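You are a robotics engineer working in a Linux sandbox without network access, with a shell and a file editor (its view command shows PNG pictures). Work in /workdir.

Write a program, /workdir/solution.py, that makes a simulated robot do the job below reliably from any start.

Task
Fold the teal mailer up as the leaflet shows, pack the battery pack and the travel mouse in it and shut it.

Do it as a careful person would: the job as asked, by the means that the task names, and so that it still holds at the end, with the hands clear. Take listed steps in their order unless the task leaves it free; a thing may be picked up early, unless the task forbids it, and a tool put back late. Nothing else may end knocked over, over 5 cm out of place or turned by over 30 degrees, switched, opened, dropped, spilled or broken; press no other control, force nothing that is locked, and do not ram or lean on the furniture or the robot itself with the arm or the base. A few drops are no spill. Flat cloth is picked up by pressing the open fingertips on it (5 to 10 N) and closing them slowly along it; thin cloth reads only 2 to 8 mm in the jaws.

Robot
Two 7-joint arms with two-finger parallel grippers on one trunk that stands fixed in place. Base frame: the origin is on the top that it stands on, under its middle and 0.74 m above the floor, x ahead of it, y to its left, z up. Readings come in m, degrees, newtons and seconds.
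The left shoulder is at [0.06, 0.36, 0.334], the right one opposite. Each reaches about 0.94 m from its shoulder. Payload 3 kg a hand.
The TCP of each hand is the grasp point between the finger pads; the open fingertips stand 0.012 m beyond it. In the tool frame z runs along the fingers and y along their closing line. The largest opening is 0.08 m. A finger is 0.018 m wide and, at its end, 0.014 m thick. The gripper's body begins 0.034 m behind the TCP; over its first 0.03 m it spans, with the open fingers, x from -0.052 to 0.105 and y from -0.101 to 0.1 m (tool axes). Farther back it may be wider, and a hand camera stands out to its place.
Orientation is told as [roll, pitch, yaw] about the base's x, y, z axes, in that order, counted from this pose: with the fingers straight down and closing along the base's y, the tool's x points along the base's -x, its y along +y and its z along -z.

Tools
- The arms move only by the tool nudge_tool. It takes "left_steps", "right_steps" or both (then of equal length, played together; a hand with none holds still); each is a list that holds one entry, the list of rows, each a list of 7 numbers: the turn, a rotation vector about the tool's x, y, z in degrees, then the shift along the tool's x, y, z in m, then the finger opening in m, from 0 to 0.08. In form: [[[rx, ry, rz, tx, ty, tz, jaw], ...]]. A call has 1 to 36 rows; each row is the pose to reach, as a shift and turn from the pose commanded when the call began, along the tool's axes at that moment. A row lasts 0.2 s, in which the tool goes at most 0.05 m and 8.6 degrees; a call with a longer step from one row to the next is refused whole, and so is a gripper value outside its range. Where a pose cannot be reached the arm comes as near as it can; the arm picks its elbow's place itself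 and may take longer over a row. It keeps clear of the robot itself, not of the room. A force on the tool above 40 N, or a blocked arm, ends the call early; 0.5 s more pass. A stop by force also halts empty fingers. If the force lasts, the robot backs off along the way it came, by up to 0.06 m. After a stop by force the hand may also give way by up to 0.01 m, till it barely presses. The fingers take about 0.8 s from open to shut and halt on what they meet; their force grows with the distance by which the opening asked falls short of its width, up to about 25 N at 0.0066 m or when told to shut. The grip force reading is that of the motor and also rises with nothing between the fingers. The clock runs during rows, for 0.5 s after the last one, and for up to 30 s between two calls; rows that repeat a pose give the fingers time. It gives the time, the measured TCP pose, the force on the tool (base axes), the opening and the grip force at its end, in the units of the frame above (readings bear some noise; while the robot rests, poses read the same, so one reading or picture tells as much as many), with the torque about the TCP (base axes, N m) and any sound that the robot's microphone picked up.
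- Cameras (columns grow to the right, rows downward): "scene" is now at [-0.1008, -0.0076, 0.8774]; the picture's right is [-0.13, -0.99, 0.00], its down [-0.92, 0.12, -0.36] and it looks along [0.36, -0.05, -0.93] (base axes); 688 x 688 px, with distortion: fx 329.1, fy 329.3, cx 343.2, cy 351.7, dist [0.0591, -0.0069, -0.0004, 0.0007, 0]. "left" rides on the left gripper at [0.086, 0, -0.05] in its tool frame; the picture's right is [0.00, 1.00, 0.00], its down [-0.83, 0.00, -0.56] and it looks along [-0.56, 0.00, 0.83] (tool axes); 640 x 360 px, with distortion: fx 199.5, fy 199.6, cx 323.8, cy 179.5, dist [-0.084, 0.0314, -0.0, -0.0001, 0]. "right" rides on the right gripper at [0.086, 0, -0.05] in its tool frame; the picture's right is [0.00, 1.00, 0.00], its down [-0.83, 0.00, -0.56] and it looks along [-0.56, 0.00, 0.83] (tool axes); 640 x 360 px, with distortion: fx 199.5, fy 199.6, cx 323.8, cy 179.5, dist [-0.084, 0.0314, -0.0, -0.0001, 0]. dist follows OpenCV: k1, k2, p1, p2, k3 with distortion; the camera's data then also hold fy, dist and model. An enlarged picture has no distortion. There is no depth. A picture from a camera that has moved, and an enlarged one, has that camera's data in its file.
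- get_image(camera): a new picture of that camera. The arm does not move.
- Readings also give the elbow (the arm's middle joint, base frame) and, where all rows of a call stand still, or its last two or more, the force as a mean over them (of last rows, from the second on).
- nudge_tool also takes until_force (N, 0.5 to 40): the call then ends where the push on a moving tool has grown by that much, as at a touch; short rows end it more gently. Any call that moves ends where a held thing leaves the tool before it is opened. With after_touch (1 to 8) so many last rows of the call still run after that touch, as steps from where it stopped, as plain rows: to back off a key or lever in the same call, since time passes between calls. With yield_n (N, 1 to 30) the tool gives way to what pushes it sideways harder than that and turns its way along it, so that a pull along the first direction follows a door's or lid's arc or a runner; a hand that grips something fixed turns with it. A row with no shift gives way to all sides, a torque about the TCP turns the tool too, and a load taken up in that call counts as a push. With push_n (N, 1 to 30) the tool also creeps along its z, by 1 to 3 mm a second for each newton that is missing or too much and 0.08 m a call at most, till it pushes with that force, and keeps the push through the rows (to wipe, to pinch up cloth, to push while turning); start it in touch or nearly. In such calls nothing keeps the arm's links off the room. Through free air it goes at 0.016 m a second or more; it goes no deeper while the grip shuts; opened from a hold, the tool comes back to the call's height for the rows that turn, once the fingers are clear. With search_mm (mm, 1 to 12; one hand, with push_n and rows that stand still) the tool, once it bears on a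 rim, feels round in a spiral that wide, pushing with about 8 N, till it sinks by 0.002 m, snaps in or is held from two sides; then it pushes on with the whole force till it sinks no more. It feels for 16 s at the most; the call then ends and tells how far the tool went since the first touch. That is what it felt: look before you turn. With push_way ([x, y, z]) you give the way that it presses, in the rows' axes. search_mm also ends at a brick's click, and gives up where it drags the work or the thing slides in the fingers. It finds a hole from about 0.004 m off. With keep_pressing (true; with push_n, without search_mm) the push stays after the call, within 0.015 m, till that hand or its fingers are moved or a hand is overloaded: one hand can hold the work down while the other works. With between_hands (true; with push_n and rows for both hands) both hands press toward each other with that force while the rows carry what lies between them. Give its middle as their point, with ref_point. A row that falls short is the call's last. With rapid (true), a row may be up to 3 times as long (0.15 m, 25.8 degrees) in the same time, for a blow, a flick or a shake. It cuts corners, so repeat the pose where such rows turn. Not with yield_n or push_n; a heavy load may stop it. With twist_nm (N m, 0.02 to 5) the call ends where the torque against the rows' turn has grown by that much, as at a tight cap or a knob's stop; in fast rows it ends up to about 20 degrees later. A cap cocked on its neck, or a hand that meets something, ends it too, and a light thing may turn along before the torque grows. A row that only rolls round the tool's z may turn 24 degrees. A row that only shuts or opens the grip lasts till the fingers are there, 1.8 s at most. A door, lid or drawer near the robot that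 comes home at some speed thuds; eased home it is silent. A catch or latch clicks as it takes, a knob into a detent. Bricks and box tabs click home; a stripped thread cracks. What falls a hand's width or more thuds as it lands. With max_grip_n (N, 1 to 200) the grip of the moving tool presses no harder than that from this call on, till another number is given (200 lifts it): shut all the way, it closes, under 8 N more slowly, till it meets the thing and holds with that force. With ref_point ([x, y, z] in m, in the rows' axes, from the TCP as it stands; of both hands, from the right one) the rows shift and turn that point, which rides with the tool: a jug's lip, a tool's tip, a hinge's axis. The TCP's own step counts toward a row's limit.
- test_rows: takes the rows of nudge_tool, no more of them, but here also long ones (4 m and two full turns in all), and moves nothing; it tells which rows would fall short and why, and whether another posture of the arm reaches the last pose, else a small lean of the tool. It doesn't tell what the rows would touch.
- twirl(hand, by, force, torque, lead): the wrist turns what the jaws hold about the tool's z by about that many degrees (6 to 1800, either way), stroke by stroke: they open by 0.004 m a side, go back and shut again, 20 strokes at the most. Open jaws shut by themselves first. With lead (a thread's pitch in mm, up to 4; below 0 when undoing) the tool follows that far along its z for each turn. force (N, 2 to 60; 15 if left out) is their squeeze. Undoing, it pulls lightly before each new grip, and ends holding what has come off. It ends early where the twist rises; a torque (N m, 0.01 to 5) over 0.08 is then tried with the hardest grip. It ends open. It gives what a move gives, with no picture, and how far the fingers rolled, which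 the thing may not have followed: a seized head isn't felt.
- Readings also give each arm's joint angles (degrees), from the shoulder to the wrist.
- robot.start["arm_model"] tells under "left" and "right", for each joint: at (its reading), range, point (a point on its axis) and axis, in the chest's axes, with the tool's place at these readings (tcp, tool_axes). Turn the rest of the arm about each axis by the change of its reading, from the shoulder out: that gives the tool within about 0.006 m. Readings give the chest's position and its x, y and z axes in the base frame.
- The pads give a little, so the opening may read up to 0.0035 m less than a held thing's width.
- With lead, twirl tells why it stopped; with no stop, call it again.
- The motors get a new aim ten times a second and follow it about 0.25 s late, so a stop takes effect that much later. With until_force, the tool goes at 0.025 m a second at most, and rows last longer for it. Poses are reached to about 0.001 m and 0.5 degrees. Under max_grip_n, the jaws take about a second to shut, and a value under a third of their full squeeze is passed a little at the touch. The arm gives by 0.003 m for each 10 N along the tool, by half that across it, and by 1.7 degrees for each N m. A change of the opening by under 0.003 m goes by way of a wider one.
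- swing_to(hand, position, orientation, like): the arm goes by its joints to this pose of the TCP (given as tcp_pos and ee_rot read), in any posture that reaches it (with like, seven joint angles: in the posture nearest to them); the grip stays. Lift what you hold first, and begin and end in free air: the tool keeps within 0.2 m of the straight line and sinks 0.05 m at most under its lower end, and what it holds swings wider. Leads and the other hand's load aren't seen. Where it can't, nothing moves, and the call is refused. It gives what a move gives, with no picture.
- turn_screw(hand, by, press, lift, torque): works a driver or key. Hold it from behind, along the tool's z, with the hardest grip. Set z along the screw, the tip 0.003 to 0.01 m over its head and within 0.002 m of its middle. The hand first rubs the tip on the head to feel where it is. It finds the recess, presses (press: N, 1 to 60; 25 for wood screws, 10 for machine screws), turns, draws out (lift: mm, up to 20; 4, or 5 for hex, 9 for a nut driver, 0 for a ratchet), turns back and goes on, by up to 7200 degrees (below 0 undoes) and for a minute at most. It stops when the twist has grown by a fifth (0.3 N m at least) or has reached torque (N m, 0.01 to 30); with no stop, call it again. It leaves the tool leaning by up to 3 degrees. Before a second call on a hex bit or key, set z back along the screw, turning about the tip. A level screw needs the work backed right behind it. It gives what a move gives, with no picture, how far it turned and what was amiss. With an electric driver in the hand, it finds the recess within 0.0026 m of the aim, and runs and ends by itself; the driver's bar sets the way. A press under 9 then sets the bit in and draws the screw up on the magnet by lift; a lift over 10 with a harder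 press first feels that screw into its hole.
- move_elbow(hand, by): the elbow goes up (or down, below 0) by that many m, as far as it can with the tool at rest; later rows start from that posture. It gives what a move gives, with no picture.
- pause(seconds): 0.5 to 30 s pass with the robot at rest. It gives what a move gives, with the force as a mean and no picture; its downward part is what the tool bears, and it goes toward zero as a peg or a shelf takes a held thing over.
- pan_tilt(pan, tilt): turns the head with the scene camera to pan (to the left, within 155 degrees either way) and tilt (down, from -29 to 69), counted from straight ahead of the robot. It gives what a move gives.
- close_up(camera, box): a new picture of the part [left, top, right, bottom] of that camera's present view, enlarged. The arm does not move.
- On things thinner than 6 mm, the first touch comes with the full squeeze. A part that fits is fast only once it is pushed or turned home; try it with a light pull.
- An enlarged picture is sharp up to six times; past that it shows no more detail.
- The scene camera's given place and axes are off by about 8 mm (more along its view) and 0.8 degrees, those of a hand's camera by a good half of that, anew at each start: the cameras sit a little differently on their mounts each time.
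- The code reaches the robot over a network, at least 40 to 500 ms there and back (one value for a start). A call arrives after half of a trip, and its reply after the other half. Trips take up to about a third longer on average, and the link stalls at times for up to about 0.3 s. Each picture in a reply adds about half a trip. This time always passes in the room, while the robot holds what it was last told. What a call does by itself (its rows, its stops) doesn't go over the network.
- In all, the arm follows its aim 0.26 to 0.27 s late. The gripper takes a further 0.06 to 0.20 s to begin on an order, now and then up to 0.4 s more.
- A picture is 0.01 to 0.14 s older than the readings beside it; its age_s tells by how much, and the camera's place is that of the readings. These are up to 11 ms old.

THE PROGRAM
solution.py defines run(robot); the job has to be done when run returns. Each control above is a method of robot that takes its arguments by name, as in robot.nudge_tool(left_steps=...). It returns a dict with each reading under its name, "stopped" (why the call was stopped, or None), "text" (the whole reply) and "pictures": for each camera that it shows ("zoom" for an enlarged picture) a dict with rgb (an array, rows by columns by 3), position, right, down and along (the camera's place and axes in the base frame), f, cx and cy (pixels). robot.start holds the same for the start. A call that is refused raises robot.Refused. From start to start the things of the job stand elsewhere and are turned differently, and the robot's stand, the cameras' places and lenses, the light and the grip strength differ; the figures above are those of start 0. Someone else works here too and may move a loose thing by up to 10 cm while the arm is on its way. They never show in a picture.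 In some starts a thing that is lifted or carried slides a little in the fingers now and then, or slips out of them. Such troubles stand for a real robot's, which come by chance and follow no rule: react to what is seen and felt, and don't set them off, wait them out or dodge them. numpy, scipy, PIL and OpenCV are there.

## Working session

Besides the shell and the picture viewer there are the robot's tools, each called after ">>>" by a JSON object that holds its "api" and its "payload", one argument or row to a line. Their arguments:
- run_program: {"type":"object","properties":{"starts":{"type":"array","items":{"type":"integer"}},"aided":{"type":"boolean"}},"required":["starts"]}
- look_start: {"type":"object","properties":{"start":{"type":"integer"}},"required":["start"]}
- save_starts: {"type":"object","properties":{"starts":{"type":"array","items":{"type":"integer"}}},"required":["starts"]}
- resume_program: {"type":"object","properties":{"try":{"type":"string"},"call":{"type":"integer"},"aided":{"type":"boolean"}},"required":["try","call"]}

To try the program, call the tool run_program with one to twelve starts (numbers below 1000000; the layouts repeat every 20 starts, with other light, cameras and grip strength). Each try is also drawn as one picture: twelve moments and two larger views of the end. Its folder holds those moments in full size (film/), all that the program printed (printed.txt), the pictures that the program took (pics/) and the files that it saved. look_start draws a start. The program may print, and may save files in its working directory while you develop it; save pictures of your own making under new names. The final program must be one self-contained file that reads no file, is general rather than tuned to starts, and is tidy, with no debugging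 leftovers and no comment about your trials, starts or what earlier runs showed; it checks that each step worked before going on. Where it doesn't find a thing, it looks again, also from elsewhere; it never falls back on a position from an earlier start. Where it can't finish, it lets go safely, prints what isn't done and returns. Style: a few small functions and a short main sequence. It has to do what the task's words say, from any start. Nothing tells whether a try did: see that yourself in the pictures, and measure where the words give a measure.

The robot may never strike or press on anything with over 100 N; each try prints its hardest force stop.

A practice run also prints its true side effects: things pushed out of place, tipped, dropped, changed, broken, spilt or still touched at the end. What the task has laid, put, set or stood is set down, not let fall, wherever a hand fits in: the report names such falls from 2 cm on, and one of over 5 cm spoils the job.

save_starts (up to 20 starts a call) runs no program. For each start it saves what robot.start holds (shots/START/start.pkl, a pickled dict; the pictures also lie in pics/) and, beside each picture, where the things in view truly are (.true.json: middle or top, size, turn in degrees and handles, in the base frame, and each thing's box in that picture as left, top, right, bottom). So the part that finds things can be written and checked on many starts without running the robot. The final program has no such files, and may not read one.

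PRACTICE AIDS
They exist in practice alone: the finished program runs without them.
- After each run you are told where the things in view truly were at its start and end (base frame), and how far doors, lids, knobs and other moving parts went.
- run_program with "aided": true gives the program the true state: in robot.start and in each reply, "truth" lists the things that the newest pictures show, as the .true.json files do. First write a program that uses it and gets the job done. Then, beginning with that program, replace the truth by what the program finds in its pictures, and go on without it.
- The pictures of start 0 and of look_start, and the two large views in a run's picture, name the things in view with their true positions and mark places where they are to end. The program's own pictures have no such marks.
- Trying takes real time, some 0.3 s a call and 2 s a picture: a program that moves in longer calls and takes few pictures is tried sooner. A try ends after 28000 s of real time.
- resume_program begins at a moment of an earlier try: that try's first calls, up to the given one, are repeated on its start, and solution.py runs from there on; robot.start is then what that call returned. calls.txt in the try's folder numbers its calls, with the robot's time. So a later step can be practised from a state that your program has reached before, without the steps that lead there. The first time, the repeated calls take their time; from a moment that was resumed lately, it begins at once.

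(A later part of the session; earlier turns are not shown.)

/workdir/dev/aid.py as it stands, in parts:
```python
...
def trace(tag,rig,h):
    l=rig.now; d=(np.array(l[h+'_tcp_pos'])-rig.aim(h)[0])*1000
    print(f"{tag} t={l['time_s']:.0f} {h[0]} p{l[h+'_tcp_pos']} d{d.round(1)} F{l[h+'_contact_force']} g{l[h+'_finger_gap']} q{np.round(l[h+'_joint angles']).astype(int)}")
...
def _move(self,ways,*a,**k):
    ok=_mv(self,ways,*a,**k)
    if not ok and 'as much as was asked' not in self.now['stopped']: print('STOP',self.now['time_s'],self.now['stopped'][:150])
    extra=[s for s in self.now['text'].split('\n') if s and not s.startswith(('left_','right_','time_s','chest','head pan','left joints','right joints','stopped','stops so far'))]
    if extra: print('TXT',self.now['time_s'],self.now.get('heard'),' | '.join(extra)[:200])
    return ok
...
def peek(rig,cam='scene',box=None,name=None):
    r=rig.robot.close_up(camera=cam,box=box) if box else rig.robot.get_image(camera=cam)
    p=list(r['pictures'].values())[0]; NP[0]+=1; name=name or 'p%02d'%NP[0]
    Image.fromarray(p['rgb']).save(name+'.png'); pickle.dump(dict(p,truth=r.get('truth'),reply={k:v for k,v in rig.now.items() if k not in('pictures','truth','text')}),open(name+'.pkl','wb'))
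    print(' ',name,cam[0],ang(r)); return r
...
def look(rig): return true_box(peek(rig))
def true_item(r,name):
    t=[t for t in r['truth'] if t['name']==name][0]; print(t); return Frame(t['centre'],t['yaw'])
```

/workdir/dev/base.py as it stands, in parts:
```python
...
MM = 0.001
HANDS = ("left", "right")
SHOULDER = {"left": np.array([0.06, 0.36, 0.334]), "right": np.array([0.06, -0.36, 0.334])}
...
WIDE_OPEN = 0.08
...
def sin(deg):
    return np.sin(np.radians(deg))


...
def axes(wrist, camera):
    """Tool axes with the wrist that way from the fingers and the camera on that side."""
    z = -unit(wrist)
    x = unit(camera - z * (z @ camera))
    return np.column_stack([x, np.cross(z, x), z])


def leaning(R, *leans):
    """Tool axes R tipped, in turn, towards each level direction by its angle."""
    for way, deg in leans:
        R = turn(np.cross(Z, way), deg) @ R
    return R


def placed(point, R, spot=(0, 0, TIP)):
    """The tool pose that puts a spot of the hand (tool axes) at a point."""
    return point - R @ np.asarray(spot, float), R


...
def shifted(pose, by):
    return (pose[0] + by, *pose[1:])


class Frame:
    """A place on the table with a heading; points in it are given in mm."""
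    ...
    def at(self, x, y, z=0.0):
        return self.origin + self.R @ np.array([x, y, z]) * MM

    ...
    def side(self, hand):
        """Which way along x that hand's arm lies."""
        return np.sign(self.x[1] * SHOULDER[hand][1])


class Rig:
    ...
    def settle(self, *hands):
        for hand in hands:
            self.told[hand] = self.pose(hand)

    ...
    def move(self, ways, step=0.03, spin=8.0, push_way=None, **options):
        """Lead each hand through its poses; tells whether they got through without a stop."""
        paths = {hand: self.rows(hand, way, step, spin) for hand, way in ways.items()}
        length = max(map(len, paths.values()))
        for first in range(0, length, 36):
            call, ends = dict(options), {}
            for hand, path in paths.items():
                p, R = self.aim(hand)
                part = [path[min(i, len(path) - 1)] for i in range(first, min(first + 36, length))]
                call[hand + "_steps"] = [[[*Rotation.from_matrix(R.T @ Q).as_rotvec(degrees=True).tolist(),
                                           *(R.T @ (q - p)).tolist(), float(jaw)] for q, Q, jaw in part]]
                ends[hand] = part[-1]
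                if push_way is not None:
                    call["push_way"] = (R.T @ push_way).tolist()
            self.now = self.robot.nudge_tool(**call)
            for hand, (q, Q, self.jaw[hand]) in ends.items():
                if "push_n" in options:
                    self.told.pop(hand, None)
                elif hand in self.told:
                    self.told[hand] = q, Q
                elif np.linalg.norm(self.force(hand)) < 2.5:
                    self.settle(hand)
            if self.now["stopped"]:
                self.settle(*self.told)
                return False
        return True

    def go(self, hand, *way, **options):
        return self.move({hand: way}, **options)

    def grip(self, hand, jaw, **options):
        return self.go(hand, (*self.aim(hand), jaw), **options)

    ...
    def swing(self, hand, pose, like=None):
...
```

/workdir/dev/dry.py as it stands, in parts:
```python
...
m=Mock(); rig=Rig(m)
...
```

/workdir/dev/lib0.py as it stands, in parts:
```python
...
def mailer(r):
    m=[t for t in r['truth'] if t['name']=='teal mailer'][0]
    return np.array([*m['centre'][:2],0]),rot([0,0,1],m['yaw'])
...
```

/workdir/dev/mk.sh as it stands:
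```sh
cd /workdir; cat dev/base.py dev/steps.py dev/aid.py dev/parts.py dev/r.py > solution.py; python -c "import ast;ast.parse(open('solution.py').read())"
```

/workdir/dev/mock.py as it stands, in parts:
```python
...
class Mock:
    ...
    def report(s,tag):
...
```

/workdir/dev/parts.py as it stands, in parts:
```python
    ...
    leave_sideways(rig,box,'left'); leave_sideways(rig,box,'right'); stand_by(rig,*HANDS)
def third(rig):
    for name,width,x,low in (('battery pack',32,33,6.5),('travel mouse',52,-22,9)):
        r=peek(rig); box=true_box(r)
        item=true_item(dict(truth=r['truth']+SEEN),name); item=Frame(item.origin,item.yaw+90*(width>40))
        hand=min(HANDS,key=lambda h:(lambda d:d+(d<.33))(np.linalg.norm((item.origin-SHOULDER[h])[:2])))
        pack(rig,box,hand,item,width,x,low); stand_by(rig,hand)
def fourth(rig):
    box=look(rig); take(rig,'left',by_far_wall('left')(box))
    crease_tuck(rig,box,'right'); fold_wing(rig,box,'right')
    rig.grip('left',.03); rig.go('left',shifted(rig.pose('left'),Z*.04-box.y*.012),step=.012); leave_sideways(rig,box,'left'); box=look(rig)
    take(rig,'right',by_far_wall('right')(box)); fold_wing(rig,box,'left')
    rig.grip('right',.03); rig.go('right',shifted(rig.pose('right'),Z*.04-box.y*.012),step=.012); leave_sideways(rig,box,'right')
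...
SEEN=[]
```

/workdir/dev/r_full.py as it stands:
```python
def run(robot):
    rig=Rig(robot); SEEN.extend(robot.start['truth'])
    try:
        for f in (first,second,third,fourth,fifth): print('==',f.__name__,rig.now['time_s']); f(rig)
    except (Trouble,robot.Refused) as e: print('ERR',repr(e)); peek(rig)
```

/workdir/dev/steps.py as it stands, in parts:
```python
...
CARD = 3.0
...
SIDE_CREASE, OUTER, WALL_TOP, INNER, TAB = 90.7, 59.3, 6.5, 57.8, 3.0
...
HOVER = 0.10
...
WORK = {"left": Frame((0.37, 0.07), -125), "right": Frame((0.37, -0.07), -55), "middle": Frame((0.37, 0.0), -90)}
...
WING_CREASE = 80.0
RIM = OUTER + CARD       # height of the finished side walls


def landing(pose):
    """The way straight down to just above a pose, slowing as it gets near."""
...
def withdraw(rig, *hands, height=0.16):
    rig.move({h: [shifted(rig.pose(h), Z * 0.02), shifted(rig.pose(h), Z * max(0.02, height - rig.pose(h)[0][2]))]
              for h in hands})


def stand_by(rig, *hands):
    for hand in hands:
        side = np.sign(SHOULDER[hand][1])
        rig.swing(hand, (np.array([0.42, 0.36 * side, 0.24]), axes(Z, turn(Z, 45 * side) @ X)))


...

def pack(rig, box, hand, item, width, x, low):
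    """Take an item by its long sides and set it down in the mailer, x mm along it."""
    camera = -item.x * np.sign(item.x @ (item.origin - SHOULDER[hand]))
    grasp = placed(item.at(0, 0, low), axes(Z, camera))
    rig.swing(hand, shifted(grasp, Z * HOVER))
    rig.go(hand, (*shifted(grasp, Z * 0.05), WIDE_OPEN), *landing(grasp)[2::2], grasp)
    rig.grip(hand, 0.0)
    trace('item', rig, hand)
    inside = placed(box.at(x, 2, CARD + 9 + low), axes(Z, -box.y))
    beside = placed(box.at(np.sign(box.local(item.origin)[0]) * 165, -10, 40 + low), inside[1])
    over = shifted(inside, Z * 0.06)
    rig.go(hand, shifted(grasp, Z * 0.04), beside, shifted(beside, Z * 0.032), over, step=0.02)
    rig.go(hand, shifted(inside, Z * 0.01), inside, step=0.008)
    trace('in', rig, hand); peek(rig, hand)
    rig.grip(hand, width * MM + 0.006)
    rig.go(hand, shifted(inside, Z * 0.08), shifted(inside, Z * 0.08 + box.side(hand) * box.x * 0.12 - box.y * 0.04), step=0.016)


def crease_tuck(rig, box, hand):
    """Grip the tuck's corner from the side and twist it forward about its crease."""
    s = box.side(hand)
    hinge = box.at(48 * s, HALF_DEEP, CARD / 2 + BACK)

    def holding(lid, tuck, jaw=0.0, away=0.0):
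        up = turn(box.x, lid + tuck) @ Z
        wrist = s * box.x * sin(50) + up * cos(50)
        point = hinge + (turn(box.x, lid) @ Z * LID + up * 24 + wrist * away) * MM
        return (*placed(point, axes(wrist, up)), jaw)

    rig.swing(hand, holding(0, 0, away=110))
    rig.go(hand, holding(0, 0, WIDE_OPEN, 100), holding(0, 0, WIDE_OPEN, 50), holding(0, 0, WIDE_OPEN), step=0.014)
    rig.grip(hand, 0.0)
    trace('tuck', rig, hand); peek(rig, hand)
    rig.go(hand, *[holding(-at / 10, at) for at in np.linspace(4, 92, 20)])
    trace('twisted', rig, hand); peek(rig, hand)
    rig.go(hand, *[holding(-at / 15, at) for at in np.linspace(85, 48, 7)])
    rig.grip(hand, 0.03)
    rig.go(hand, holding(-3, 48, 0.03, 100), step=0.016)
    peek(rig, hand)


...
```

>>> {"api": "run_program", "payload": {
  "starts": [12,4],
  "aided": true
}}

```text
start 12: the program ran to its end; ended at 57 s after 25 calls; force stops 0; side effects: none; picture: runs/058_start12/film.png
truly, at the start (base frame, m): teal mailer middle [0.277, -0.026, 0.002], turned 120.0 degrees; battery pack middle [0.238, 0.323, 0.008], turned -106.0 degrees; teal mailer inside top [0.273, -0.028, 0.003], turned 120.0 degrees; travel mouse middle [0.305, -0.38, 0.013], turned 96.0 degrees; teal mailer left inner wall middle [0.369, -0.187, 0.002], turned to 0.0 degrees (shut 90.0, open 0.0); teal mailer left wall top middle [0.353, -0.159, 0.002], turned to 0.0 degrees (shut 90.0, open 0.0); teal mailer left front ear middle [0.403, -0.082, 0.002], turned to -0.0 degrees (shut 90.0, open 0.0); teal mailer left outer wall middle [0.337, -0.131, 0.002], turned to -0.0 degrees (shut 90.0, open 0.0); teal mailer left back ear middle [0.261, -0.163, 0.002], turned to 0.0 degrees (shut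 90.0, open 0.0)
truly, at the end (base frame, m): teal mailer middle [0.277, -0.026, 0.002], turned 120.0 degrees; battery pack middle [0.238, 0.323, 0.008], turned -106.0 degrees; teal mailer inside top [0.273, -0.028, 0.003], turned 120.0 degrees; travel mouse middle [0.388, -0.497, 0.013], turned 93.0 degrees; teal mailer left inner wall middle [0.369, -0.187, 0.002], turned to 0.0 degrees (shut 90.0, open 0.0); teal mailer left wall top middle [0.353, -0.159, 0.002], turned to 0.0 degrees (shut 90.0, open 0.0); teal mailer left outer wall middle [0.337, -0.131, 0.002], turned to -0.0 degrees (shut 90.0, open 0.0); teal mailer left back ear middle [0.261, -0.163, 0.002], turned to 0.0 degrees (shut 90.0, open 0.0); red trackball ball middle [0.158, -0.46, 0.024], turned -156.0 degrees; small white dish middle [0.158, -0.46, 0.01], turned -156.0 degrees; teal mailer left front ear middle [0.403, -0.082, 0.002], turned to -0.0 degrees (shut 90.0, open 0.0); teal mailer right front ear middle [0.293, 0.111, 0.002], turned to -0.0 degrees (shut 90.0, open 0.0); teal mailer left lid wing middle [0.183, -0.196, 0.002], turned to 0.0 degrees (shut 90.0, open 0.0); teal mailer right inner wall middle [0.185, 0.135, 0.002], turned to 0.0 degrees (shut 90.0, open 0.0); teal mailer right wall top middle [0.201, 0.107, 0.002], turned to 0.0 degrees (shut 90.0, open 0.0); teal mailer right outer wall middle [0.217, 0.078, 0.002], turned to -0.0 degrees (shut 90.0, open 0.0)
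truly, parts that move: teal mailer left inner wall turns from 90 (shut) to 0 (open) degrees: 0 at the start, 0 to 0 on the way, 0 at the end; teal mailer left wall top turns from 90 (shut) to 0 (open) degrees: 0 at the start, 0 to 0 on the way, 0 at the end; teal mailer left front ear turns from 90 (shut) to 0 (open) degrees: -0 at the start, -0 to -0 on the way, -0 at the end; teal mailer left outer wall turns from 90 (shut) to 0 (open) degrees: -0 at the start, -0 to -0 on the way, -0 at the end; teal mailer left back ear turns from 90 (shut) to 0 (open) degrees: 0 at the start, 0 to 0 on the way, 0 at the end; teal mailer right front ear turns from 90 (shut) to 0 (open) degrees: -0 at the start, -0 to -0 on the way, -0 at the end; teal mailer right inner wall turns from 90 (shut) to 0 (open) degrees: 0 at the start, 0 to 0 on the way, 0 at the end; teal mailer right wall top turns from 90 (shut) to 0 (open) degrees: 0 at the start, 0 to 0 on the way, 0 at the end
087, 0.026], 'yaw': 96.0, 'tilt': 0, 'foot_top_z': [0.0, 0.026]}
hover t=12 r p[0.3046, -0.3798, 0.1218] d[0. 0. 0.] F[-0.4, 0.1, -0.1] g0.0799 q[ -83   24   92  158  130  -33 -132]
  p01 s   @[0.277, -0.026, 0.002] 120.0 tilt0
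down t=15 r p[0.3061, -0.3789, 0.0211] d[ 1.1  1.1 -0.2] F[0.6, -0.5, 0.9] g0.0799 q[   1   18   13  160  113   -4 -106]
item t=17 r p[0.3058, -0.3788, 0.0212] d[ 0.8  1.2 -0.1] F[0.3, 0.1, 0.0] g0.0498 q[   1   18   12  160  113   -4 -106]
beside t=21 r p[0.3597, -0.166, 0.0927] d[-0.3 -1.  -0.6] F[-0.1, -0.4, -0.7] g0.0498 q[  -6   28   48  135  140  -32 -106]
TXT 22.3 None right hand out of reach, approached as far as the arm can: row 5 (row 5: joint 5, 6 at its end (1 is at the shoulder); short by 0.02 m and 0.0 degrees)
over t=22 r p[0.366, -0.092, 0.0915] d[  -6.  -114.    -1.8] F[-0.5, 0.0, 0.0] g0.0498 q[  26   28   19  121  164  -33 -123]
  p02 s   @[0.277, -0.026, 0.002] 120.0 tilt0
TXT 31.6 None right hand out of reach, approached as far as the arm can: row 8 (row 8: joint 5, 6 at its end (1 is at the shoulder); short by 0.031 m and 1.0 degrees)
{'name': 'battery pack', 'centre': [0.238, 0.323, 0.008], 'size': [0.054, 0.032, 0.016], 'yaw': -106.0, 'tilt': 0, 'foot_top_z': [0.0, 0.016]}
REF it found no way there; nothing moved
REF it found no way there; nothing moved
hover t=36 l p[0.4198, 0.3602, 0.2401] d[ 0.   0.7 -0.4] F[-0.1, 0.4, 0.1] g0.0802 q[   1  -26   -2  160   -1   46 -134]
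  p03 s   @[0.277, -0.026, 0.002] 120.0 tilt0
TXT 39.1 None left hand out of reach, approached as far as the arm can: row 5 (row 5: the arm would meet the robot's body; short by 0.007 m and 1.0 degrees)
down t=39 l p[0.3244, 0.3427, 0.1484] d[ 86.4  19.7 129.6] F[0.3, 0.1, -0.5] g0.0802 q[ -48  -62   75  174   72   64 -161]
item t=41 l p[0.3245, 0.3427, 0.1484] d[ 86.5  19.7 129.6] F[-0.5, -0.6, -0.5] g0.0 q[ -48  -62   75  174   72   64 -161]
TXT 41.7 None left hand out of reach, approached as far as the arm can: row 1 (row 1: the arm would meet the robot's body; short by 0.021 m and 0.0 degrees)
beside t=42 l p[0.3245, 0.3427, 0.1485] d[-35.5 177.7  57.7] F[0.2, 0.6, -0.2] g0.0 q[ -48  -62   75  174   72   64 -161]
TXT 42.5 None left hand out of reach, approached as far as the arm can: row 1 (row 1: joint 4 at its end (1 is at the shoulder); short by 0.02 m and 0.0 degrees)
over t=42 l p[0.3245, 0.3427, 0.1484] d[-47.5 375.7  57.6] F[-0.2, -0.4, -0.9] g0.0 q[ -48  -62   75  174   72   64 -161]
  p04 s   @[0.277, -0.026, 0.002] 120.0 tilt0

start 4: the program ran to its end; ended at 66 s after 24 calls; force stops 1, the hardest at 42 N; side effects: none; picture: runs/058_start4/film.png
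truly, at the start (base frame, m): teal mailer middle [0.32, -0.143, 0.002], turned 96.0 degrees; battery pack middle [0.199, 0.056, 0.008], turned -109.0 degrees; teal mailer inside top [0.316, -0.144, 0.003], turned 96.0 degrees; travel mouse middle [0.255, -0.48, 0.013], turned 96.0 degrees; blue test lead middle [0.04, -0.887, 0.003]; blue test plug middle [-0.058, -0.845, 0.006], turned 90.0 degrees; red trackball ball middle [0.077, -0.593, 0.024], turned 173.0 degrees; small white dish middle [0.077, -0.593, 0.01], turned 173.0 degrees; blue test plug middle [-0.058, -0.929, 0.006], turned 90.0 degrees; teal mailer right front ear middle [0.391, -0.025, 0.002], turned to -0.0 degrees (shut 90.0, open 0.0); teal mailer front wall middle [0.403, -0.135, 0.002], turned to 0.0 degrees (shut 90.0, open 0.0); white test plug middle [-0.058, -0.977, 0.006], turned 90.0 degrees; white test lead middle [0.04, -1.019, 0.003]; teal mailer left front ear middle [0.413, -0.246, 0.002], turned to -0.0 degrees (shut 90.0, open 0.0); teal mailer right outer wall middle [0.308, -0.023, 0.002], turned to -0.0 degrees (shut 90.0, open 0.0); teal mailer right wall top middle [0.305, 0.009, 0.002], turned to 0.0 degrees (shut 90.0, open 0.0)
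truly, at the end (base frame, m): teal mailer middle [0.32, -0.143, 0.002], turned 96.0 degrees; battery pack middle [0.399, 0.301, 0.008], turned 1.0 degrees; teal mailer inside top [0.316, -0.144, 0.003], turned 96.0 degrees; travel mouse middle [0.358, -0.426, 0.013], turned 91.0 degrees; teal mailer left inner wall middle [0.339, -0.328, 0.002], turned to -0.3 degrees (shut 90.0, open 0.0); teal mailer left wall top middle [0.336, -0.296, 0.002], turned to -0.1 degrees (shut 90.0, open 0.0); teal mailer left front ear middle [0.413, -0.246, 0.002], turned to -0.0 degrees (shut 90.0, open 0.0); teal mailer left outer wall middle [0.332, -0.263, 0.002], turned to 0.2 degrees (shut 90.0, open 0.0); teal mailer left back ear middle [0.25, -0.262, 0.002], turned to 0.0 degrees (shut 90.0, open 0.0); teal mailer front wall middle [0.403, -0.135, 0.002], turned to -0.0 degrees (shut 90.0, open 0.0); teal mailer left lid wing middle [0.165, -0.261, 0.002], turned to 0.0 degrees (shut 90.0, open 0.0); teal mailer back wall middle [0.237, -0.152, 0.002], turned to 0.0 degrees (shut 90.0, open 0.0); teal mailer lid middle [0.156, -0.16, 0.002], turned to 0.0 degrees (shut 90.0, open 0.0); teal mailer right front ear middle [0.391, -0.025, 0.002], turned to 0.0 degrees (shut 90.0, open 0.0); teal mailer right inner wall middle [0.302, 0.041, 0.002], turned to 0.0 degrees (shut 90.0, open 0.0); teal mailer right outer wall middle [0.308, -0.023, 0.002], turned to 0.0 degrees (shut 90.0, open 0.0)
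truly, parts that move: teal mailer right front ear turns from 90 (shut) to 0 (open) degrees: -0 at the start, -0 to -0 on the way, 0 at the end; teal mailer front wall turns from 90 (shut) to 0 (open) degrees: 0 at the start, 0 to 0 on the way, -0 at the end; teal mailer left front ear turns from 90 (shut) to 0 (open) degrees: -0 at the start, -0 to -0 on the way, -0 at the end; teal mailer right outer wall turns from 90 (shut) to 0 (open) degrees: -0 at the start, -0 to -0 on the way, 0 at the end; teal mailer right wall top turns from 90 (shut) to 0 (open) degrees: 0 at the start, 0 to 0 on the way, 0 at the end; teal mailer right inner wall turns from 90 (shut) to 0 (open) degrees: 0 at the start, 0 to 0 on the way, 0 at the end; teal mailer left inner wall turns from 90 (shut) to 0 (open) degrees: 0 at the start, -0.3 to 0 on the way, -0.3 at the end; teal mailer left wall top turns from 90 (shut) to 0 (open) degrees: 0 at the start, -0.1 to 0 on the way, -0.1 at the end
{'name': 'travel mouse', 'centre': [0.255, -0.48, 0.013], 'size': [0.052, 0.087, 0.026], 'yaw': 96.0, 'tilt': 0, 'foot_top_z': [0.0, 0.026]}
hover t=12 r p[0.2549, -0.4798, 0.1207] d[0. 0. 0.] F[0.1, 0.0, -0.6] g0.0797 q[  66  -25  -82  162  128  -32 -155]
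  p01 s   @[0.32, -0.143, 0.002] 96.0 tilt0
TXT 15.6 None right hand out of reach, approached as far as the arm can: row 6 (row 6: joint 3 at its end (1 is at the shoulder); short by 0.005 m and 0.0 degrees)
down t=16 r p[0.2556, -0.4802, 0.0271] d[ 0.6 -0.2  5.8] F[0.9, 0.0, -1.0] g0.0797 q[ 150  -17 -165  160  126   -6 -148]
item t=18 r p[0.2556, -0.4803, 0.0267] d[ 0.6 -0.3  5.4] F[0.2, -0.7, 0.0] g0.0483 q[ 148  -18 -164  160  126   -6 -148]
TXT 22.2 None right hand out of reach, approached as far as the arm can: row 18 (row 18: joint 1, 6 at its end (1 is at the shoulder); short by 0.006 m and 0.0 degrees)
beside t=22 r p[0.3528, -0.1891, 0.0682] d[ -7.2 -24.1 -25.1] F[0.6, -0.1, -1.7] g0.0483 q[ 164  -34 -122  141  122  -33  -90]
TXT 23.2 None right hand out of reach, approached as far as the arm can: row 1 (row 1: joint 1, 6 at its end (1 is at the shoulder); short by 0.012 m and 1.0 degrees)
over t=23 r p[0.3523, -0.1812, 0.0693] d[ -19.7 -203.2  -24. ] F[-0.5, 0.4, -0.6] g0.0483 q[ 164  -34 -122  141  121  -33  -89]
  p02 s   @[0.32, -0.143, 0.002] 96.0 tilt0
STOP 28.6 stopped in row 19 (right hand): the force on the tool passed its limit at 42 N (the readings are from after the stop); the commanded pose is now the m
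TXT 31.6 None right hand out of reach, approached as far as the arm can: row 5 (row 5: joint 5, 6 at its end (1 is at the shoulder); short by 0.01 m and 1.0 degrees)
{'name': 'battery pack', 'centre': [0.199, 0.056, 0.008], 'size': [0.054, 0.032, 0.016], 'yaw': -109.0, 'tilt': 0, 'foot_top_z': [0.0, 0.016]}
hover t=40 l p[0.1993, 0.0555, 0.1184] d[0. 0. 0.] F[0.8, -0.4, 0.2] g0.0804 q[ 62  -8   4 168   1  20 -45]
  p03 s   @[0.32, -0.143, 0.002] 96.0 tilt0
down t=42 l p[0.1992, 0.0564, 0.0189] d[0.2 0.4 0.1] F[0.9, -0.1, -0.2] g0.0804 q[ 64  17   1 164  -1  -1 -43]
item t=44 l p[0.1992, 0.0564, 0.0189] d[0.2 0.4 0.1] F[-0.5, 0.0, -0.5] g0.0315 q[ 64  17   1 164  -1  -1 -43]
beside t=48 l p[0.3589, 0.1669, 0.0912] d[-1.1  1.9  0.4] F[-0.3, -0.1, -1.1] g0.0315 q[ 67   2 -34 164   3  15  31]
over t=51 l p[0.3709, -0.0314, 0.09] d[-1.1  1.6 -0.8] F[0.5, 0.6, -1.8] g0.0315 q[ 75  19 -22 137  16  26  40]
  p04 s   @[0.32, -0.143, 0.002] 96.0 tilt0
```

```bash
cd /workdir; cut -c1-230 runs/058_start*/printed.txt | grep -v "^{"
```

```text
hover t=12 r p[0.3046, -0.3798, 0.1218] d[0. 0. 0.] F[-0.4, 0.1, -0.1] g0.0799 q[ -83   24   92  158  130  -33 -132]
  p01 s   @[0.277, -0.026, 0.002] 120.0 tilt0
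down t=15 r p[0.3061, -0.3789, 0.0211] d[ 1.1  1.1 -0.2] F[0.6, -0.5, 0.9] g0.0799 q[   1   18   13  160  113   -4 -106]
item t=17 r p[0.3058, -0.3788, 0.0212] d[ 0.8  1.2 -0.1] F[0.3, 0.1, 0.0] g0.0498 q[   1   18   12  160  113   -4 -106]
beside t=21 r p[0.3597, -0.166, 0.0927] d[-0.3 -1.  -0.6] F[-0.1, -0.4, -0.7] g0.0498 q[  -6   28   48  135  140  -32 -106]
TXT 22.3 None right hand out of reach, approached as far as the arm can: row 5 (row 5: joint 5, 6 at its end (1 is at the shoulder); short by 0.02 m and 0.0 degrees)
over t=22 r p[0.366, -0.092, 0.0915] d[  -6.  -114.    -1.8] F[-0.5, 0.0, 0.0] g0.0498 q[  26   28   19  121  164  -33 -123]
  p02 s   @[0.277, -0.026, 0.002] 120.0 tilt0
TXT 31.6 None right hand out of reach, approached as far as the arm can: row 8 (row 8: joint 5, 6 at its end (1 is at the shoulder); short by 0.031 m and 1.0 degrees)
REF it found no way there; nothing moved
REF it found no way there; nothing moved
hover t=36 l p[0.4198, 0.3602, 0.2401] d[ 0.   0.7 -0.4] F[-0.1, 0.4, 0.1] g0.0802 q[   1  -26   -2  160   -1   46 -134]
  p03 s   @[0.277, -0.026, 0.002] 120.0 tilt0
TXT 39.1 None left hand out of reach, approached as far as the arm can: row 5 (row 5: the arm would meet the robot's body; short by 0.007 m and 1.0 degrees)
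down t=39 l p[0.3244, 0.3427, 0.1484] d[ 86.4  19.7 129.6] F[0.3, 0.1, -0.5] g0.0802 q[ -48  -62   75  174   72   64 -161]
item t=41 l p[0.3245, 0.3427, 0.1484] d[ 86.5  19.7 129.6] F[-0.5, -0.6, -0.5] g0.0 q[ -48  -62   75  174   72   64 -161]
TXT 41.7 None left hand out of reach, approached as far as the arm can: row 1 (row 1: the arm would meet the robot's body; short by 0.021 m and 0.0 degrees)
beside t=42 l p[0.3245, 0.3427, 0.1485] d[-35.5 177.7  57.7] F[0.2, 0.6, -0.2] g0.0 q[ -48  -62   75  174   72   64 -161]
TXT 42.5 None left hand out of reach, approached as far as the arm can: row 1 (row 1: joint 4 at its end (1 is at the shoulder); short by 0.02 m and 0.0 degrees)
over t=42 l p[0.3245, 0.3427, 0.1484] d[-47.5 375.7  57.6] F[-0.2, -0.4, -0.9] g0.0 q[ -48  -62   75  174   72   64 -161]
  p04 s   @[0.277, -0.026, 0.002] 120.0 tilt0
hover t=12 r p[0.2549, -0.4798, 0.1207] d[0. 0. 0.] F[0.1, 0.0, -0.6] g0.0797 q[  66  -25  -82  162  128  -32 -155]
  p01 s   @[0.32, -0.143, 0.002] 96.0 tilt0
TXT 15.6 None right hand out of reach, approached as far as the arm can: row 6 (row 6: joint 3 at its end (1 is at the shoulder); short by 0.005 m and 0.0 degrees)
down t=16 r p[0.2556, -0.4802, 0.0271] d[ 0.6 -0.2  5.8] F[0.9, 0.0, -1.0] g0.0797 q[ 150  -17 -165  160  126   -6 -148]
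item t=18 r p[0.2556, -0.4803, 0.0267] d[ 0.6 -0.3  5.4] F[0.2, -0.7, 0.0] g0.0483 q[ 148  -18 -164  160  126   -6 -148]
TXT 22.2 None right hand out of reach, approached as far as the arm can: row 18 (row 18: joint 1, 6 at its end (1 is at the shoulder); short by 0.006 m and 0.0 degrees)
beside t=22 r p[0.3528, -0.1891, 0.0682] d[ -7.2 -24.1 -25.1] F[0.6, -0.1, -1.7] g0.0483 q[ 164  -34 -122  141  122  -33  -90]
TXT 23.2 None right hand out of reach, approached as far as the arm can: row 1 (row 1: joint 1, 6 at its end (1 is at the shoulder); short by 0.012 m and 1.0 degrees)
over t=23 r p[0.3523, -0.1812, 0.0693] d[ -19.7 -203.2  -24. ] F[-0.5, 0.4, -0.6] g0.0483 q[ 164  -34 -122  141  121  -33  -89]
  p02 s   @[0.32, -0.143, 0.002] 96.0 tilt0
STOP 28.6 stopped in row 19 (right hand): the force on the tool passed its limit at 42 N (the readings are from after the stop); the commanded pose is now the m
TXT 31.6 None right hand out of reach, approached as far as the arm can: row 5 (row 5: joint 5, 6 at its end (1 is at the shoulder); short by 0.01 m and 1.0 degrees)
hover t=40 l p[0.1993, 0.0555, 0.1184] d[0. 0. 0.] F[0.8, -0.4, 0.2] g0.0804 q[ 62  -8   4 168   1  20 -45]
  p03 s   @[0.32, -0.143, 0.002] 96.0 tilt0
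down t=42 l p[0.1992, 0.0564, 0.0189] d[0.2 0.4 0.1] F[0.9, -0.1, -0.2] g0.0804 q[ 64  17   1 164  -1  -1 -43]
item t=44 l p[0.1992, 0.0564, 0.0189] d[0.2 0.4 0.1] F[-0.5, 0.0, -0.5] g0.0315 q[ 64  17   1 164  -1  -1 -43]
beside t=48 l p[0.3589, 0.1669, 0.0912] d[-1.1  1.9  0.4] F[-0.3, -0.1, -1.1] g0.0315 q[ 67   2 -34 164   3  15  31]
over t=51 l p[0.3709, -0.0314, 0.09] d[-1.1  1.6 -0.8] F[0.5, 0.6, -1.8] g0.0315 q[ 75  19 -22 137  16  26  40]
  p04 s   @[0.32, -0.143, 0.002] 96.0 tilt0
```

```bash
cd /workdir; python - <<'E'
s=open('dev/base.py').read()
s=s.replace('''            if self.now["stopped"]:
                self.settle(*self.told)
                return False
''','''            if self.now["stopped"] or "out of reach" in self.now["text"]:
                self.settle(*self.told)
                return False
''')
open('dev/base.py','w').write(s)
s=open('dev/aid.py').read()
s=s.replace("if not ok and 'as much as was asked' not in self.now['stopped']:","if self.now['stopped'] and 'as much as was asked' not in self.now['stopped']:")
open('dev/aid.py','w').write(s)
s=open('dev/steps.py').read()
a=s.index('def pack('); b=s.index('def crease_tuck')
s=s[:a]+'''def nearer_hand(point):
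    return "left" if point[1] > 0 else "right"


def item_grasp(item, hand, kind):
    """The grasp on an item and its width; close to its own base an arm has to lean the hand outward."""
    away = (item.origin - SHOULDER[hand]) * (1, 1, 0)
    lean = np.interp(np.linalg.norm(away), [0.18, 0.32, 0.325], [36, 18, 0])
    crosswise = lean > 0 and kind.length < 70 and abs(item.y @ away) > abs(item.x @ away)
    along, width = (item.y, kind.length) if crosswise else (item.x, kind.width)
    along = along * np.sign(along @ away)
    return placed(item.at(0, 0, kind.low + 3 * sin(lean)), leaning(axes(Z, -along), (along, lean))), width, lean


def pick(rig, hand, grasp):
    back = -grasp[1][:, 2]
    rig.swing(hand, shifted(grasp, back * HOVER))
    rig.go(hand, (*shifted(grasp, back * 0.05), WIDE_OPEN), *[shifted(grasp, back * h * MM) for h in (30, 16, 7, 0)])
    rig.grip(hand, 0.0)
    trace('item', rig, hand)


def shift_item(rig, hand, item, kind, goal):
    """Move an item low over the table to a handier place."""
    grasp, _, _ = item_grasp(item, hand, kind)
    pick(rig, hand, grasp)
    down = (goal + Z * (grasp[0][2] + 0.5 * MM) + (grasp[0] - item.origin) * (1, 1, 0), grasp[1])
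    rig.go(hand, shifted(grasp, Z * 0.012), shifted(down, Z * 0.012), step=0.016)
    rig.go(hand, down, step=0.004)
    rig.grip(hand, WIDE_OPEN)
    withdraw(rig, hand)


def pack(rig, box, hand, item, kind):
    """Take an item by its long sides and set it down in the mailer."""
    grasp, _, _ = item_grasp(item, hand, kind)
    pick(rig, hand, grasp)
    inside = placed(box.at(kind.place, 2, CARD + 9 + kind.low), axes(Z, -box.y))
    beside = placed(box.at(box.side(hand) * 215, -20, 34 + kind.low), inside[1])
    over = shifted(inside, Z * 0.06)
    rig.go(hand, shifted(grasp, Z * 0.034), beside, shifted(beside, Z * 0.038), shifted(over, -box.y * 0.02), over, step=0.02)
    rig.go(hand, shifted(inside, Z * 0.01), inside, step=0.008)
    trace('in', rig, hand); peek(rig, hand)
    rig.grip(hand, kind.width * MM + 0.005)
    rig.go(hand, shifted(inside, Z * 0.07), shifted(inside, Z * 0.08 - box.y * 0.03),
           shifted(inside, Z * 0.08 + box.side(hand) * box.x * 0.2 - box.y * 0.03), step=0.016)


'''+s[b:]
s=s.replace('RIM = OUTER + CARD       # height of the finished side walls','''RIM = OUTER + CARD       # height of the finished side walls
# What is to be packed: its size, how high over the table it is gripped, and its place along the mailer.
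Kind = namedtuple("Kind", "name length width height low place")
BATTERY, MOUSE = Kind("battery pack", 54, 32, 16, 6.5, 33), Kind("travel mouse", 87, 52, 26, 9, -22)''')
open('dev/steps.py','w').write(s)
s=open('dev/base.py').read()
if 'namedtuple' not in s: s='from collections import namedtuple\n\n'+s
open('dev/base.py','w').write(s)
s=open('dev/parts.py').read()
a=s.index('def third'); b=s.index('def fourth')
s=s[:a]+'''def find(rig,kind):
    item=true_item(dict(truth=peek(rig)['truth']+SEEN),kind.name); return Frame(item.origin,item.yaw+90*(kind.width>40))
def third(rig):
    for kind in (BATTERY,MOUSE):
        item=find(rig,kind); hand=nearer_hand(item.origin)
        if item_grasp(item,hand,kind)[2]:
            goal=np.array([.38,.24*np.sign(item.origin[1]),0]); shift_item(rig,hand,item,kind,goal); item=Frame(goal,item.yaw)
        pack(rig,look(rig),hand,item,kind); stand_by(rig,hand)
'''+s[b:]
open('dev/parts.py','w').write(s)
E
cp dev/r_full.py dev/r.py; sh dev/mk.sh; cat > dev/d1.py <<'E'
box=WORK['middle']; stand_by(rig,*HANDS)
for kind,item in ((BATTERY,Frame((.272,.32),-108)),(BATTERY,Frame((.238,.323),-106)),(MOUSE,Frame((.305,-.38),6)),(MOUSE,Frame((.249,-.382),6)),(MOUSE,Frame((.255,-.48),6))):
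    hand=nearer_hand(item.origin); goal=np.array([.38,.24*np.sign(item.origin[1]),0])
    shift_item(rig,hand,item,kind,goal); m.report('shift')
    pack(rig,box,hand,Frame(goal,item.yaw),kind); stand_by(rig,hand); m.report('pack')
E
python dev/dry.py dev/d1.py
```

```text
shift      t  19 n9 | l err0 q4<164 q5 -5..1 q6 34..67 q7 -135..2 ey0.36 | r err0 q4<160 q5 -0..-0 q6 46..46 q7 -135..-135 ey0.36 gap1000
pack       t  43 n17 | l err0 q4<169 q5 -5..21 q6 -0..46 q7 -135..55 ey0.36 gap174
shift      t  56 n24 | l err0 q4<167 q5 -3..2 q6 36..72 q7 -1..2 ey0.34 gap1000
pack       t  80 n32 | l err0 q4<169 q5 -5..20 q6 -0..46 q7 -135..55 ey0.36 gap174
shift      t  92 n39 | r err0 q4<162 q5 -7..6 q6 32..62 q7 -4..8 ey0.37 gap1000
pack       t 114 n47 | r err0 q4<169 q5 -3..1 q6 0..46 q7 -135..55 ey0.36 gap185
shift      t 127 n54 | r err0 q4<167 q5 -8..7 q6 36..70 q7 -3..7 ey0.37 gap1000
pack       t 148 n62 | r err0 q4<169 q5 -3..1 q6 0..46 q7 -135..55 ey0.36 gap185
shift      t 162 n69 | r err0 q4<165 q5 -27..6 q6 31..64 q7 -12..8 ey0.42 gap1000
pack       t 184 n77 | r err0 q4<169 q5 -3..1 q6 0..46 q7 -135..55 ey0.36 gap185
```

>>> {"api": "run_program", "payload": {
  "starts": [0,12],
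  "aided": true
}}

```text
start 0: the program ran to its end; ended at 397 s after 155 calls; force stops 0; side effects: mailer right back ear is still touched; mailer left inner is still touched; mailer left roll is still touched; picture: runs/059_start0/film.png
truly, at the start (base frame, m): teal mailer middle [0.306, -0.037, 0.002], turned 110.0 degrees; battery pack middle [0.272, 0.32, 0.008], turned -108.0 degrees; teal mailer inside top [0.302, -0.038, 0.003], turned 110.0 degrees; travel mouse middle [0.305, -0.38, 0.013], turned 96.0 degrees; teal mailer right front ear middle [0.346, 0.095, 0.002], turned to -0.0 degrees (shut 90.0, open 0.0); teal mailer front wall middle [0.384, -0.009, 0.002], turned to 0.0 degrees (shut 90.0, open 0.0); teal mailer left inner wall middle [0.369, -0.212, 0.002], turned to 0.0 degrees (shut 90.0, open 0.0); teal mailer right wall top middle [0.254, 0.107, 0.002], turned to 0.0 degrees (shut 90.0, open 0.0); teal mailer right inner wall middle [0.243, 0.138, 0.002], turned to 0.0 degrees (shut 90.0, open 0.0); teal mailer right outer wall middle [0.265, 0.076, 0.002], turned to -0.0 degrees (shut 90.0, open 0.0); teal mailer left wall top middle [0.358, -0.181, 0.002], turned to 0.0 degrees (shut 90.0, open 0.0); teal mailer left front ear middle [0.421, -0.114, 0.002], turned to -0.0 degrees (shut 90.0, open 0.0); teal mailer left outer wall middle [0.347, -0.15, 0.002], turned to -0.0 degrees (shut 90.0, open 0.0)
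truly, at the end (base frame, m): teal mailer middle [0.364, 0.071, 0.002], turned -123.0 degrees; battery pack middle [0.272, 0.32, 0.008], turned -108.0 degrees; teal mailer inside top [0.367, 0.069, 0.003], turned -123.0 degrees; travel mouse middle [0.305, -0.38, 0.013], turned 96.0 degrees; teal mailer left outer wall middle [0.413, 0.148, 0.031], turned to 89.8 degrees (shut 90.0, open 0.0); teal mailer left inner wall middle [0.409, 0.142, 0.034], turned to 108.9 degrees (shut 90.0, open 0.0); teal mailer left front ear middle [0.384, 0.162, 0.031], turned to 89.5 degrees (shut 90.0, open 0.0); teal mailer left wall top middle [0.411, 0.145, 0.062], turned to 69.5 degrees (shut 90.0, open 0.0); teal mailer right back ear middle [0.347, -0.012, 0.029], turned to 108.6 degrees (shut 90.0, open 0.0); teal mailer right lid wing middle [0.357, -0.044, 0.113], turned to 1.1 degrees (shut 90.0, open 0.0); teal mailer right outer wall middle [0.299, -0.03, 0.002], turned to 0.8 degrees (shut 90.0, open 0.0); teal mailer right wall top middle [0.281, -0.058, 0.002], turned to -0.4 degrees (shut 90.0, open 0.0); teal mailer right front ear middle [0.289, 0.014, 0.031], turned to 86.5 degrees (shut 90.0, open 0.0); teal mailer right inner wall middle [0.264, -0.085, 0.003], turned to 0.3 degrees (shut 90.0, open 0.0); teal mailer front wall middle [0.317, 0.101, 0.031], turned to 87.4 degrees (shut 90.0, open 0.0); teal mailer back wall middle [0.409, 0.043, 0.031], turned to 91.4 degrees (shut 90.0, open 0.0)
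truly, parts that move: teal mailer right front ear turns from 90 (shut) to 0 (open) degrees: -0 at the start, -27.1 to 162.3 on the way, 86.5 at the end; teal mailer front wall turns from 90 (shut) to 0 (open) degrees: 0 at the start, 0 to 146.1 on the way, 87.4 at the end; teal mailer left inner wall turns from 90 (shut) to 0 (open) degrees: 0 at the start, 0 to 112.3 on the way, 108.9 at the end; teal mailer right wall top turns from 90 (shut) to 0 (open) degrees: 0 at the start, -0.4 to 0 on the way, -0.4 at the end; teal mailer right inner wall turns from 90 (shut) to 0 (open) degrees: 0 at the start, 0 to 0.4 on the way, 0.3 at the end; teal mailer right outer wall turns from 90 (shut) to 0 (open) degrees: -0 at the start, -0 to 1 on the way, 0.8 at the end; teal mailer left wall top turns from 90 (shut) to 0 (open) degrees: 0 at the start, -0.3 to 71.6 on the way, 69.5 at the end; teal mailer left front ear turns from 90 (shut) to 0 (open) degrees: -0 at the start, -27.1 to 163.4 on the way, 89.5 at the end
87 LFE=89 LIW=76 LOW=90 LWT=71 RBE=109 RFE=86  @[0.364, 0.072, 0.002] -123.0 tilt0
STOP 355.2 stopped in row 4 (left hand): the held thing left the tool; the commanded pose is now the measured one
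jaw t=356 l p[0.3983, 0.145, 0.0406] d[-0.8 -0.3 -0.4] F[-0.2, -1.0, 0.5] g0.024 q[ 17  17  11 153 -21  10  15]
  p26 l FW=87 LFE=90 LIW=88 LOW=90 LWT=69 RBE=109 RFE=86  @[0.363, 0.072, 0.002] -122.0 tilt0
jaw t=360 l p[0.4028, 0.1501, 0.0413] d[ 0.2 -0.7 -0.7] F[-0.2, -0.5, -0.2] g0.0114 q[ -6  20  31 153  -6  11  -3]
  p27 l FW=87 LFE=90 LIW=112 LOW=90 LWT=68 RBE=110 RFE=86  @[0.363, 0.071, 0.002] -122.0 tilt0
sq t=363 l p[0.4028, 0.1498, 0.0412] d[ 0.2 -0.9  0.2] F[-1.1, -3.4, 1.9] g0.0092 q[ 16  17  12 153 -19  10  13]
  p28 l FW=87 LFE=90 LIW=112 LOW=90 LWT=68 RBE=110 RFE=86  @[0.363, 0.071, 0.002] -122.0 tilt0
palm t=368 l p[0.4023, 0.15, 0.0299] d[-0.3  0.3  2.7] F[-2.1, 1.8, 8.9] g0.0133 q[ 18  19   9 153 -22   8  15]
  p29 l BW=91 FW=87 LFE=90 LIW=108 LOW=90 LWT=70 RBE=109 RFE=86  @[0.363, 0.071, 0.002] -122.0 tilt0
seat t=374 l p[0.4026, 0.1498, 0.0297] d[-1.   0.2  7.1] F[-6.6, 1.1, 23.5] g0.0104 q[ 19  20   8 153 -22   8  15]
  p30 l BW=91 FW=87 LFE=90 LIW=109 LOW=90 LWT=70 RBE=109 RFE=86  @[0.363, 0.071, 0.002] -122.0 tilt0
seat t=378 l p[0.4028, 0.1497, 0.0297] d[-0.7 -0.   6.7] F[-4.2, -0.1, 22.3] g0.0115 q[ 18  20   8 153 -22   8  15]
  p31 l BW=92 FW=87 LFE=90 LIW=108 LOW=90 LWT=70 RBE=109 RFE=86  @[0.363, 0.071, 0.002] -122.0 tilt0
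seat t=382 l p[0.403, 0.1496, 0.0297] d[-0.6 -0.1  6.6] F[-3.6, -0.7, 22.0] g0.0106 q[ 19  20   8 153 -22   8  15]
  p32 l BW=91 FW=87 LFE=90 LIW=109 LOW=90 LWT=70 RBE=109 RFE=86  @[0.364, 0.071, 0.002] -122.0 tilt0
seat t=387 l p[0.4031, 0.1495, 0.0297] d[-0.6  0.   6.4] F[-3.5, 0.1, 21.2] g0.0107 q[ 18  20   8 153 -22   8  15]
  p33 l BW=91 FW=87 LFE=90 LIW=109 LOW=90 LWT=70 RBE=109 RFE=86  @[0.364, 0.071, 0.002] -123.0 tilt0
seat t=391 l p[0.4034, 0.1495, 0.0297] d[-0.7  0.1  6.7] F[-4.5, 0.6, 22.2] g0.0103 q[ 19  20   8 153 -22   8  15]
  p34 l BW=91 FW=87 LFE=90 LIW=109 LOW=90 LWT=70 RBE=109 RFE=86  @[0.364, 0.071, 0.002] -123.0 tilt0
seat t=396 l p[0.4035, 0.1494, 0.0297] d[-0.6  0.2  6.6] F[-3.9, 1.0, 22.1] g0.011 q[ 18  20   8 153 -22   8  15]
  p35 l BW=92 FW=87 LFE=90 LIW=109 LOW=90 LWT=70 RBE=109 RFE=86  @[0.364, 0.071, 0.002] -123.0 tilt0
ERR Trouble('the tabs of an inner wall did not go into their slots')
  p36 s BW=91 FW=87 LFE=90 LIW=109 LOW=90 LWT=70 RBE=109 RFE=86  @[0.364, 0.071, 0.002] -123.0 tilt0

start 12: the program ran to its end; ended at 353 s after 155 calls; force stops 0; side effects: mailer right back ear is still touched; mailer left inner is still touched; mailer left roll is still touched; picture: runs/059_start12/film.png
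truly, at the start (base frame, m): teal mailer middle [0.277, -0.026, 0.002], turned 120.0 degrees; battery pack middle [0.238, 0.323, 0.008], turned -106.0 degrees; teal mailer inside top [0.273, -0.028, 0.003], turned 120.0 degrees; travel mouse middle [0.305, -0.38, 0.013], turned 96.0 degrees; teal mailer left inner wall middle [0.369, -0.187, 0.002], turned to 0.0 degrees (shut 90.0, open 0.0); teal mailer left wall top middle [0.353, -0.159, 0.002], turned to 0.0 degrees (shut 90.0, open 0.0); teal mailer left front ear middle [0.403, -0.082, 0.002], turned to -0.0 degrees (shut 90.0, open 0.0); teal mailer left outer wall middle [0.337, -0.131, 0.002], turned to -0.0 degrees (shut 90.0, open 0.0); teal mailer left back ear middle [0.261, -0.163, 0.002], turned to 0.0 degrees (shut 90.0, open 0.0)
truly, at the end (base frame, m): teal mailer middle [0.366, 0.07, 0.002], turned -123.0 degrees; battery pack middle [0.238, 0.323, 0.008], turned -106.0 degrees; teal mailer inside top [0.369, 0.068, 0.003], turned -123.0 degrees; travel mouse middle [0.305, -0.38, 0.013], turned 96.0 degrees; teal mailer left outer wall middle [0.415, 0.146, 0.031], turned to 89.9 degrees (shut 90.0, open 0.0); teal mailer left inner wall middle [0.412, 0.14, 0.034], turned to 109.3 degrees (shut 90.0, open 0.0); teal mailer left front ear middle [0.387, 0.161, 0.031], turned to 89.5 degrees (shut 90.0, open 0.0); teal mailer left wall top middle [0.414, 0.144, 0.062], turned to 69.4 degrees (shut 90.0, open 0.0); teal mailer right back ear middle [0.348, -0.013, 0.029], turned to 109.6 degrees (shut 90.0, open 0.0); teal mailer right lid wing middle [0.357, -0.045, 0.113], turned to 1.2 degrees (shut 90.0, open 0.0); teal mailer right outer wall middle [0.3, -0.031, 0.002], turned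 to 0.8 degrees (shut 90.0, open 0.0); teal mailer right wall top middle [0.282, -0.058, 0.002], turned to -0.4 degrees (shut 90.0, open 0.0); teal mailer right front ear middle [0.29, 0.012, 0.031], turned to 84.3 degrees (shut 90.0, open 0.0); teal mailer right inner wall middle [0.264, -0.085, 0.003], turned to 0.3 degrees (shut 90.0, open 0.0); teal mailer front wall middle [0.319, 0.1, 0.031], turned to 87.5 degrees (shut 90.0, open 0.0); teal mailer left lid wing middle [0.468, 0.124, 0.113], turned to -1.4 degrees (shut 90.0, open 0.0)
truly, parts that move: teal mailer left inner wall turns from 90 (shut) to 0 (open) degrees: 0 at the start, 0 to 124.1 on the way, 109.3 at the end; teal mailer left wall top turns from 90 (shut) to 0 (open) degrees: 0 at the start, -0.3 to 69.7 on the way, 69.4 at the end; teal mailer left front ear turns from 90 (shut) to 0 (open) degrees: -0 at the start, -27.9 to 163.9 on the way, 89.5 at the end; teal mailer left outer wall turns from 90 (shut) to 0 (open) degrees: -0 at the start, -0 to 90.5 on the way, 89.9 at the end; teal mailer left back ear turns from 90 (shut) to 0 (open) degrees: 0 at the start, 0 to 165.7 on the way, 89.9 at the end; teal mailer right front ear turns from 90 (shut) to 0 (open) degrees: -0 at the start, -27.9 to 162.7 on the way, 84.3 at the end; teal mailer right inner wall turns from 90 (shut) to 0 (open) degrees: 0 at the start, 0 to 0.4 on the way, 0.3 at the end; teal mailer right wall top turns from 90 (shut) to 0 (open) degrees: 0 at the start, -0.4 to 0 on the way, -0.4 at the end
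  @[0.366, 0.071, 0.002] -123.0 tilt0
  p25 s BW=92 FW=87 LFE=90 LIW=99 LOW=90 LWT=48 RBE=107 RFE=84  @[0.366, 0.071, 0.002] -123.0 tilt0
STOP 318.5 stopped in row 4 (left hand): the held thing left the tool; the commanded pose is now the measured one
jaw t=320 l p[0.4021, 0.1442, 0.0411] d[0.5 0.3 0.1] F[-1.7, -1.3, 0.1] g0.024 q[ 16  18  12 153 -19  10  13]
  p26 l FW=87 LFE=90 LIW=111 LOW=90 LWT=48 RBE=108 RFE=84  @[0.365, 0.071, 0.002] -123.0 tilt0
jaw t=323 l p[0.4042, 0.1485, 0.0412] d[-1.  -0.9 -0.8] F[0.3, -3.6, -2.2] g0.011 q[ -3  20  29 153  -6  11  -3]
  p27 l FW=87 LFE=90 LIW=124 LOW=90 LWT=54 RBE=112 RFE=84  @[0.364, 0.07, 0.002] -123.0 tilt0
sq t=325 l p[0.4052, 0.1485, 0.0412] d[ 0.1 -0.9  0.2] F[-1.0, -2.3, 1.7] g0.0086 q[ 17  17  11 153 -19  10  12]
  p28 l FW=88 LFE=90 LIW=120 LOW=90 LWT=59 RBE=111 RFE=84  @[0.365, 0.07, 0.002] -123.0 tilt0
palm t=329 l p[0.4056, 0.1484, 0.031] d[-0.4 -0.3  2.6] F[-2.5, -2.2, 8.5] g0.0129 q[ 18  19   9 152 -20   9  14]
  p29 l FW=88 LFE=90 LIW=121 LOW=90 LWT=57 RBE=110 RFE=84  @[0.365, 0.07, 0.002] -123.0 tilt0
seat t=334 l p[0.4057, 0.1481, 0.0307] d[-0.9  0.1  6.5] F[-5.8, 0.4, 21.6] g0.0087 q[ 18  20   9 152 -20   8  14]
  p30 l FW=88 LFE=90 LIW=120 LOW=90 LWT=60 RBE=110 RFE=84  @[0.365, 0.07, 0.002] -123.0 tilt0
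seat t=338 l p[0.4057, 0.1479, 0.0298] d[-0.7  0.1  7. ] F[-4.4, 0.4, 23.2] g0.0115 q[ 17  20  10 152 -20   8  13]
  p31 l BW=91 FW=88 LFE=90 LIW=108 LOW=90 LWT=70 RBE=110 RFE=84  @[0.365, 0.07, 0.002] -123.0 tilt0
seat t=341 l p[0.406, 0.1478, 0.0298] d[-0.6 -0.1  7.3] F[-3.7, -0.6, 24.4] g0.01 q[ 19  20   8 152 -20   8  14]
  p32 l FW=88 LFE=90 LIW=109 LOW=90 LWT=69 RBE=110 RFE=84  @[0.366, 0.07, 0.002] -123.0 tilt0
seat t=345 l p[0.4062, 0.1477, 0.0298] d[-0.6  0.2  6.8] F[-3.9, 1.1, 22.7] g0.0109 q[ 18  20   9 152 -20   8  13]
  p33 l FW=88 LFE=90 LIW=109 LOW=90 LWT=70 RBE=110 RFE=84  @[0.366, 0.07, 0.002] -123.0 tilt0
seat t=349 l p[0.4067, 0.1481, 0.0297] d[-0.9  0.1  6.5] F[-5.6, 0.6, 21.8] g0.0091 q[ 19  20   8 152 -21   8  14]
  p34 l FW=88 LFE=90 LIW=110 LOW=90 LWT=70 RBE=110 RFE=84  @[0.366, 0.07, 0.002] -123.0 tilt0
seat t=353 l p[0.4068, 0.148, 0.0297] d[-0.3 -0.1  6.6] F[-1.8, -0.6, 22.0] g0.0113 q[ 18  20   9 152 -20   8  13]
  p35 l FW=88 LFE=90 LIW=109 LOW=90 LWT=69 RBE=110 RFE=84  @[0.366, 0.07, 0.002] -123.0 tilt0
ERR Trouble('the tabs of an inner wall did not go into their slots')
  p36 s FW=88 LFE=90 LIW=109 LOW=90 LWT=69 RBE=110 RFE=84  @[0.366, 0.07, 0.002] -123.0 tilt0
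```

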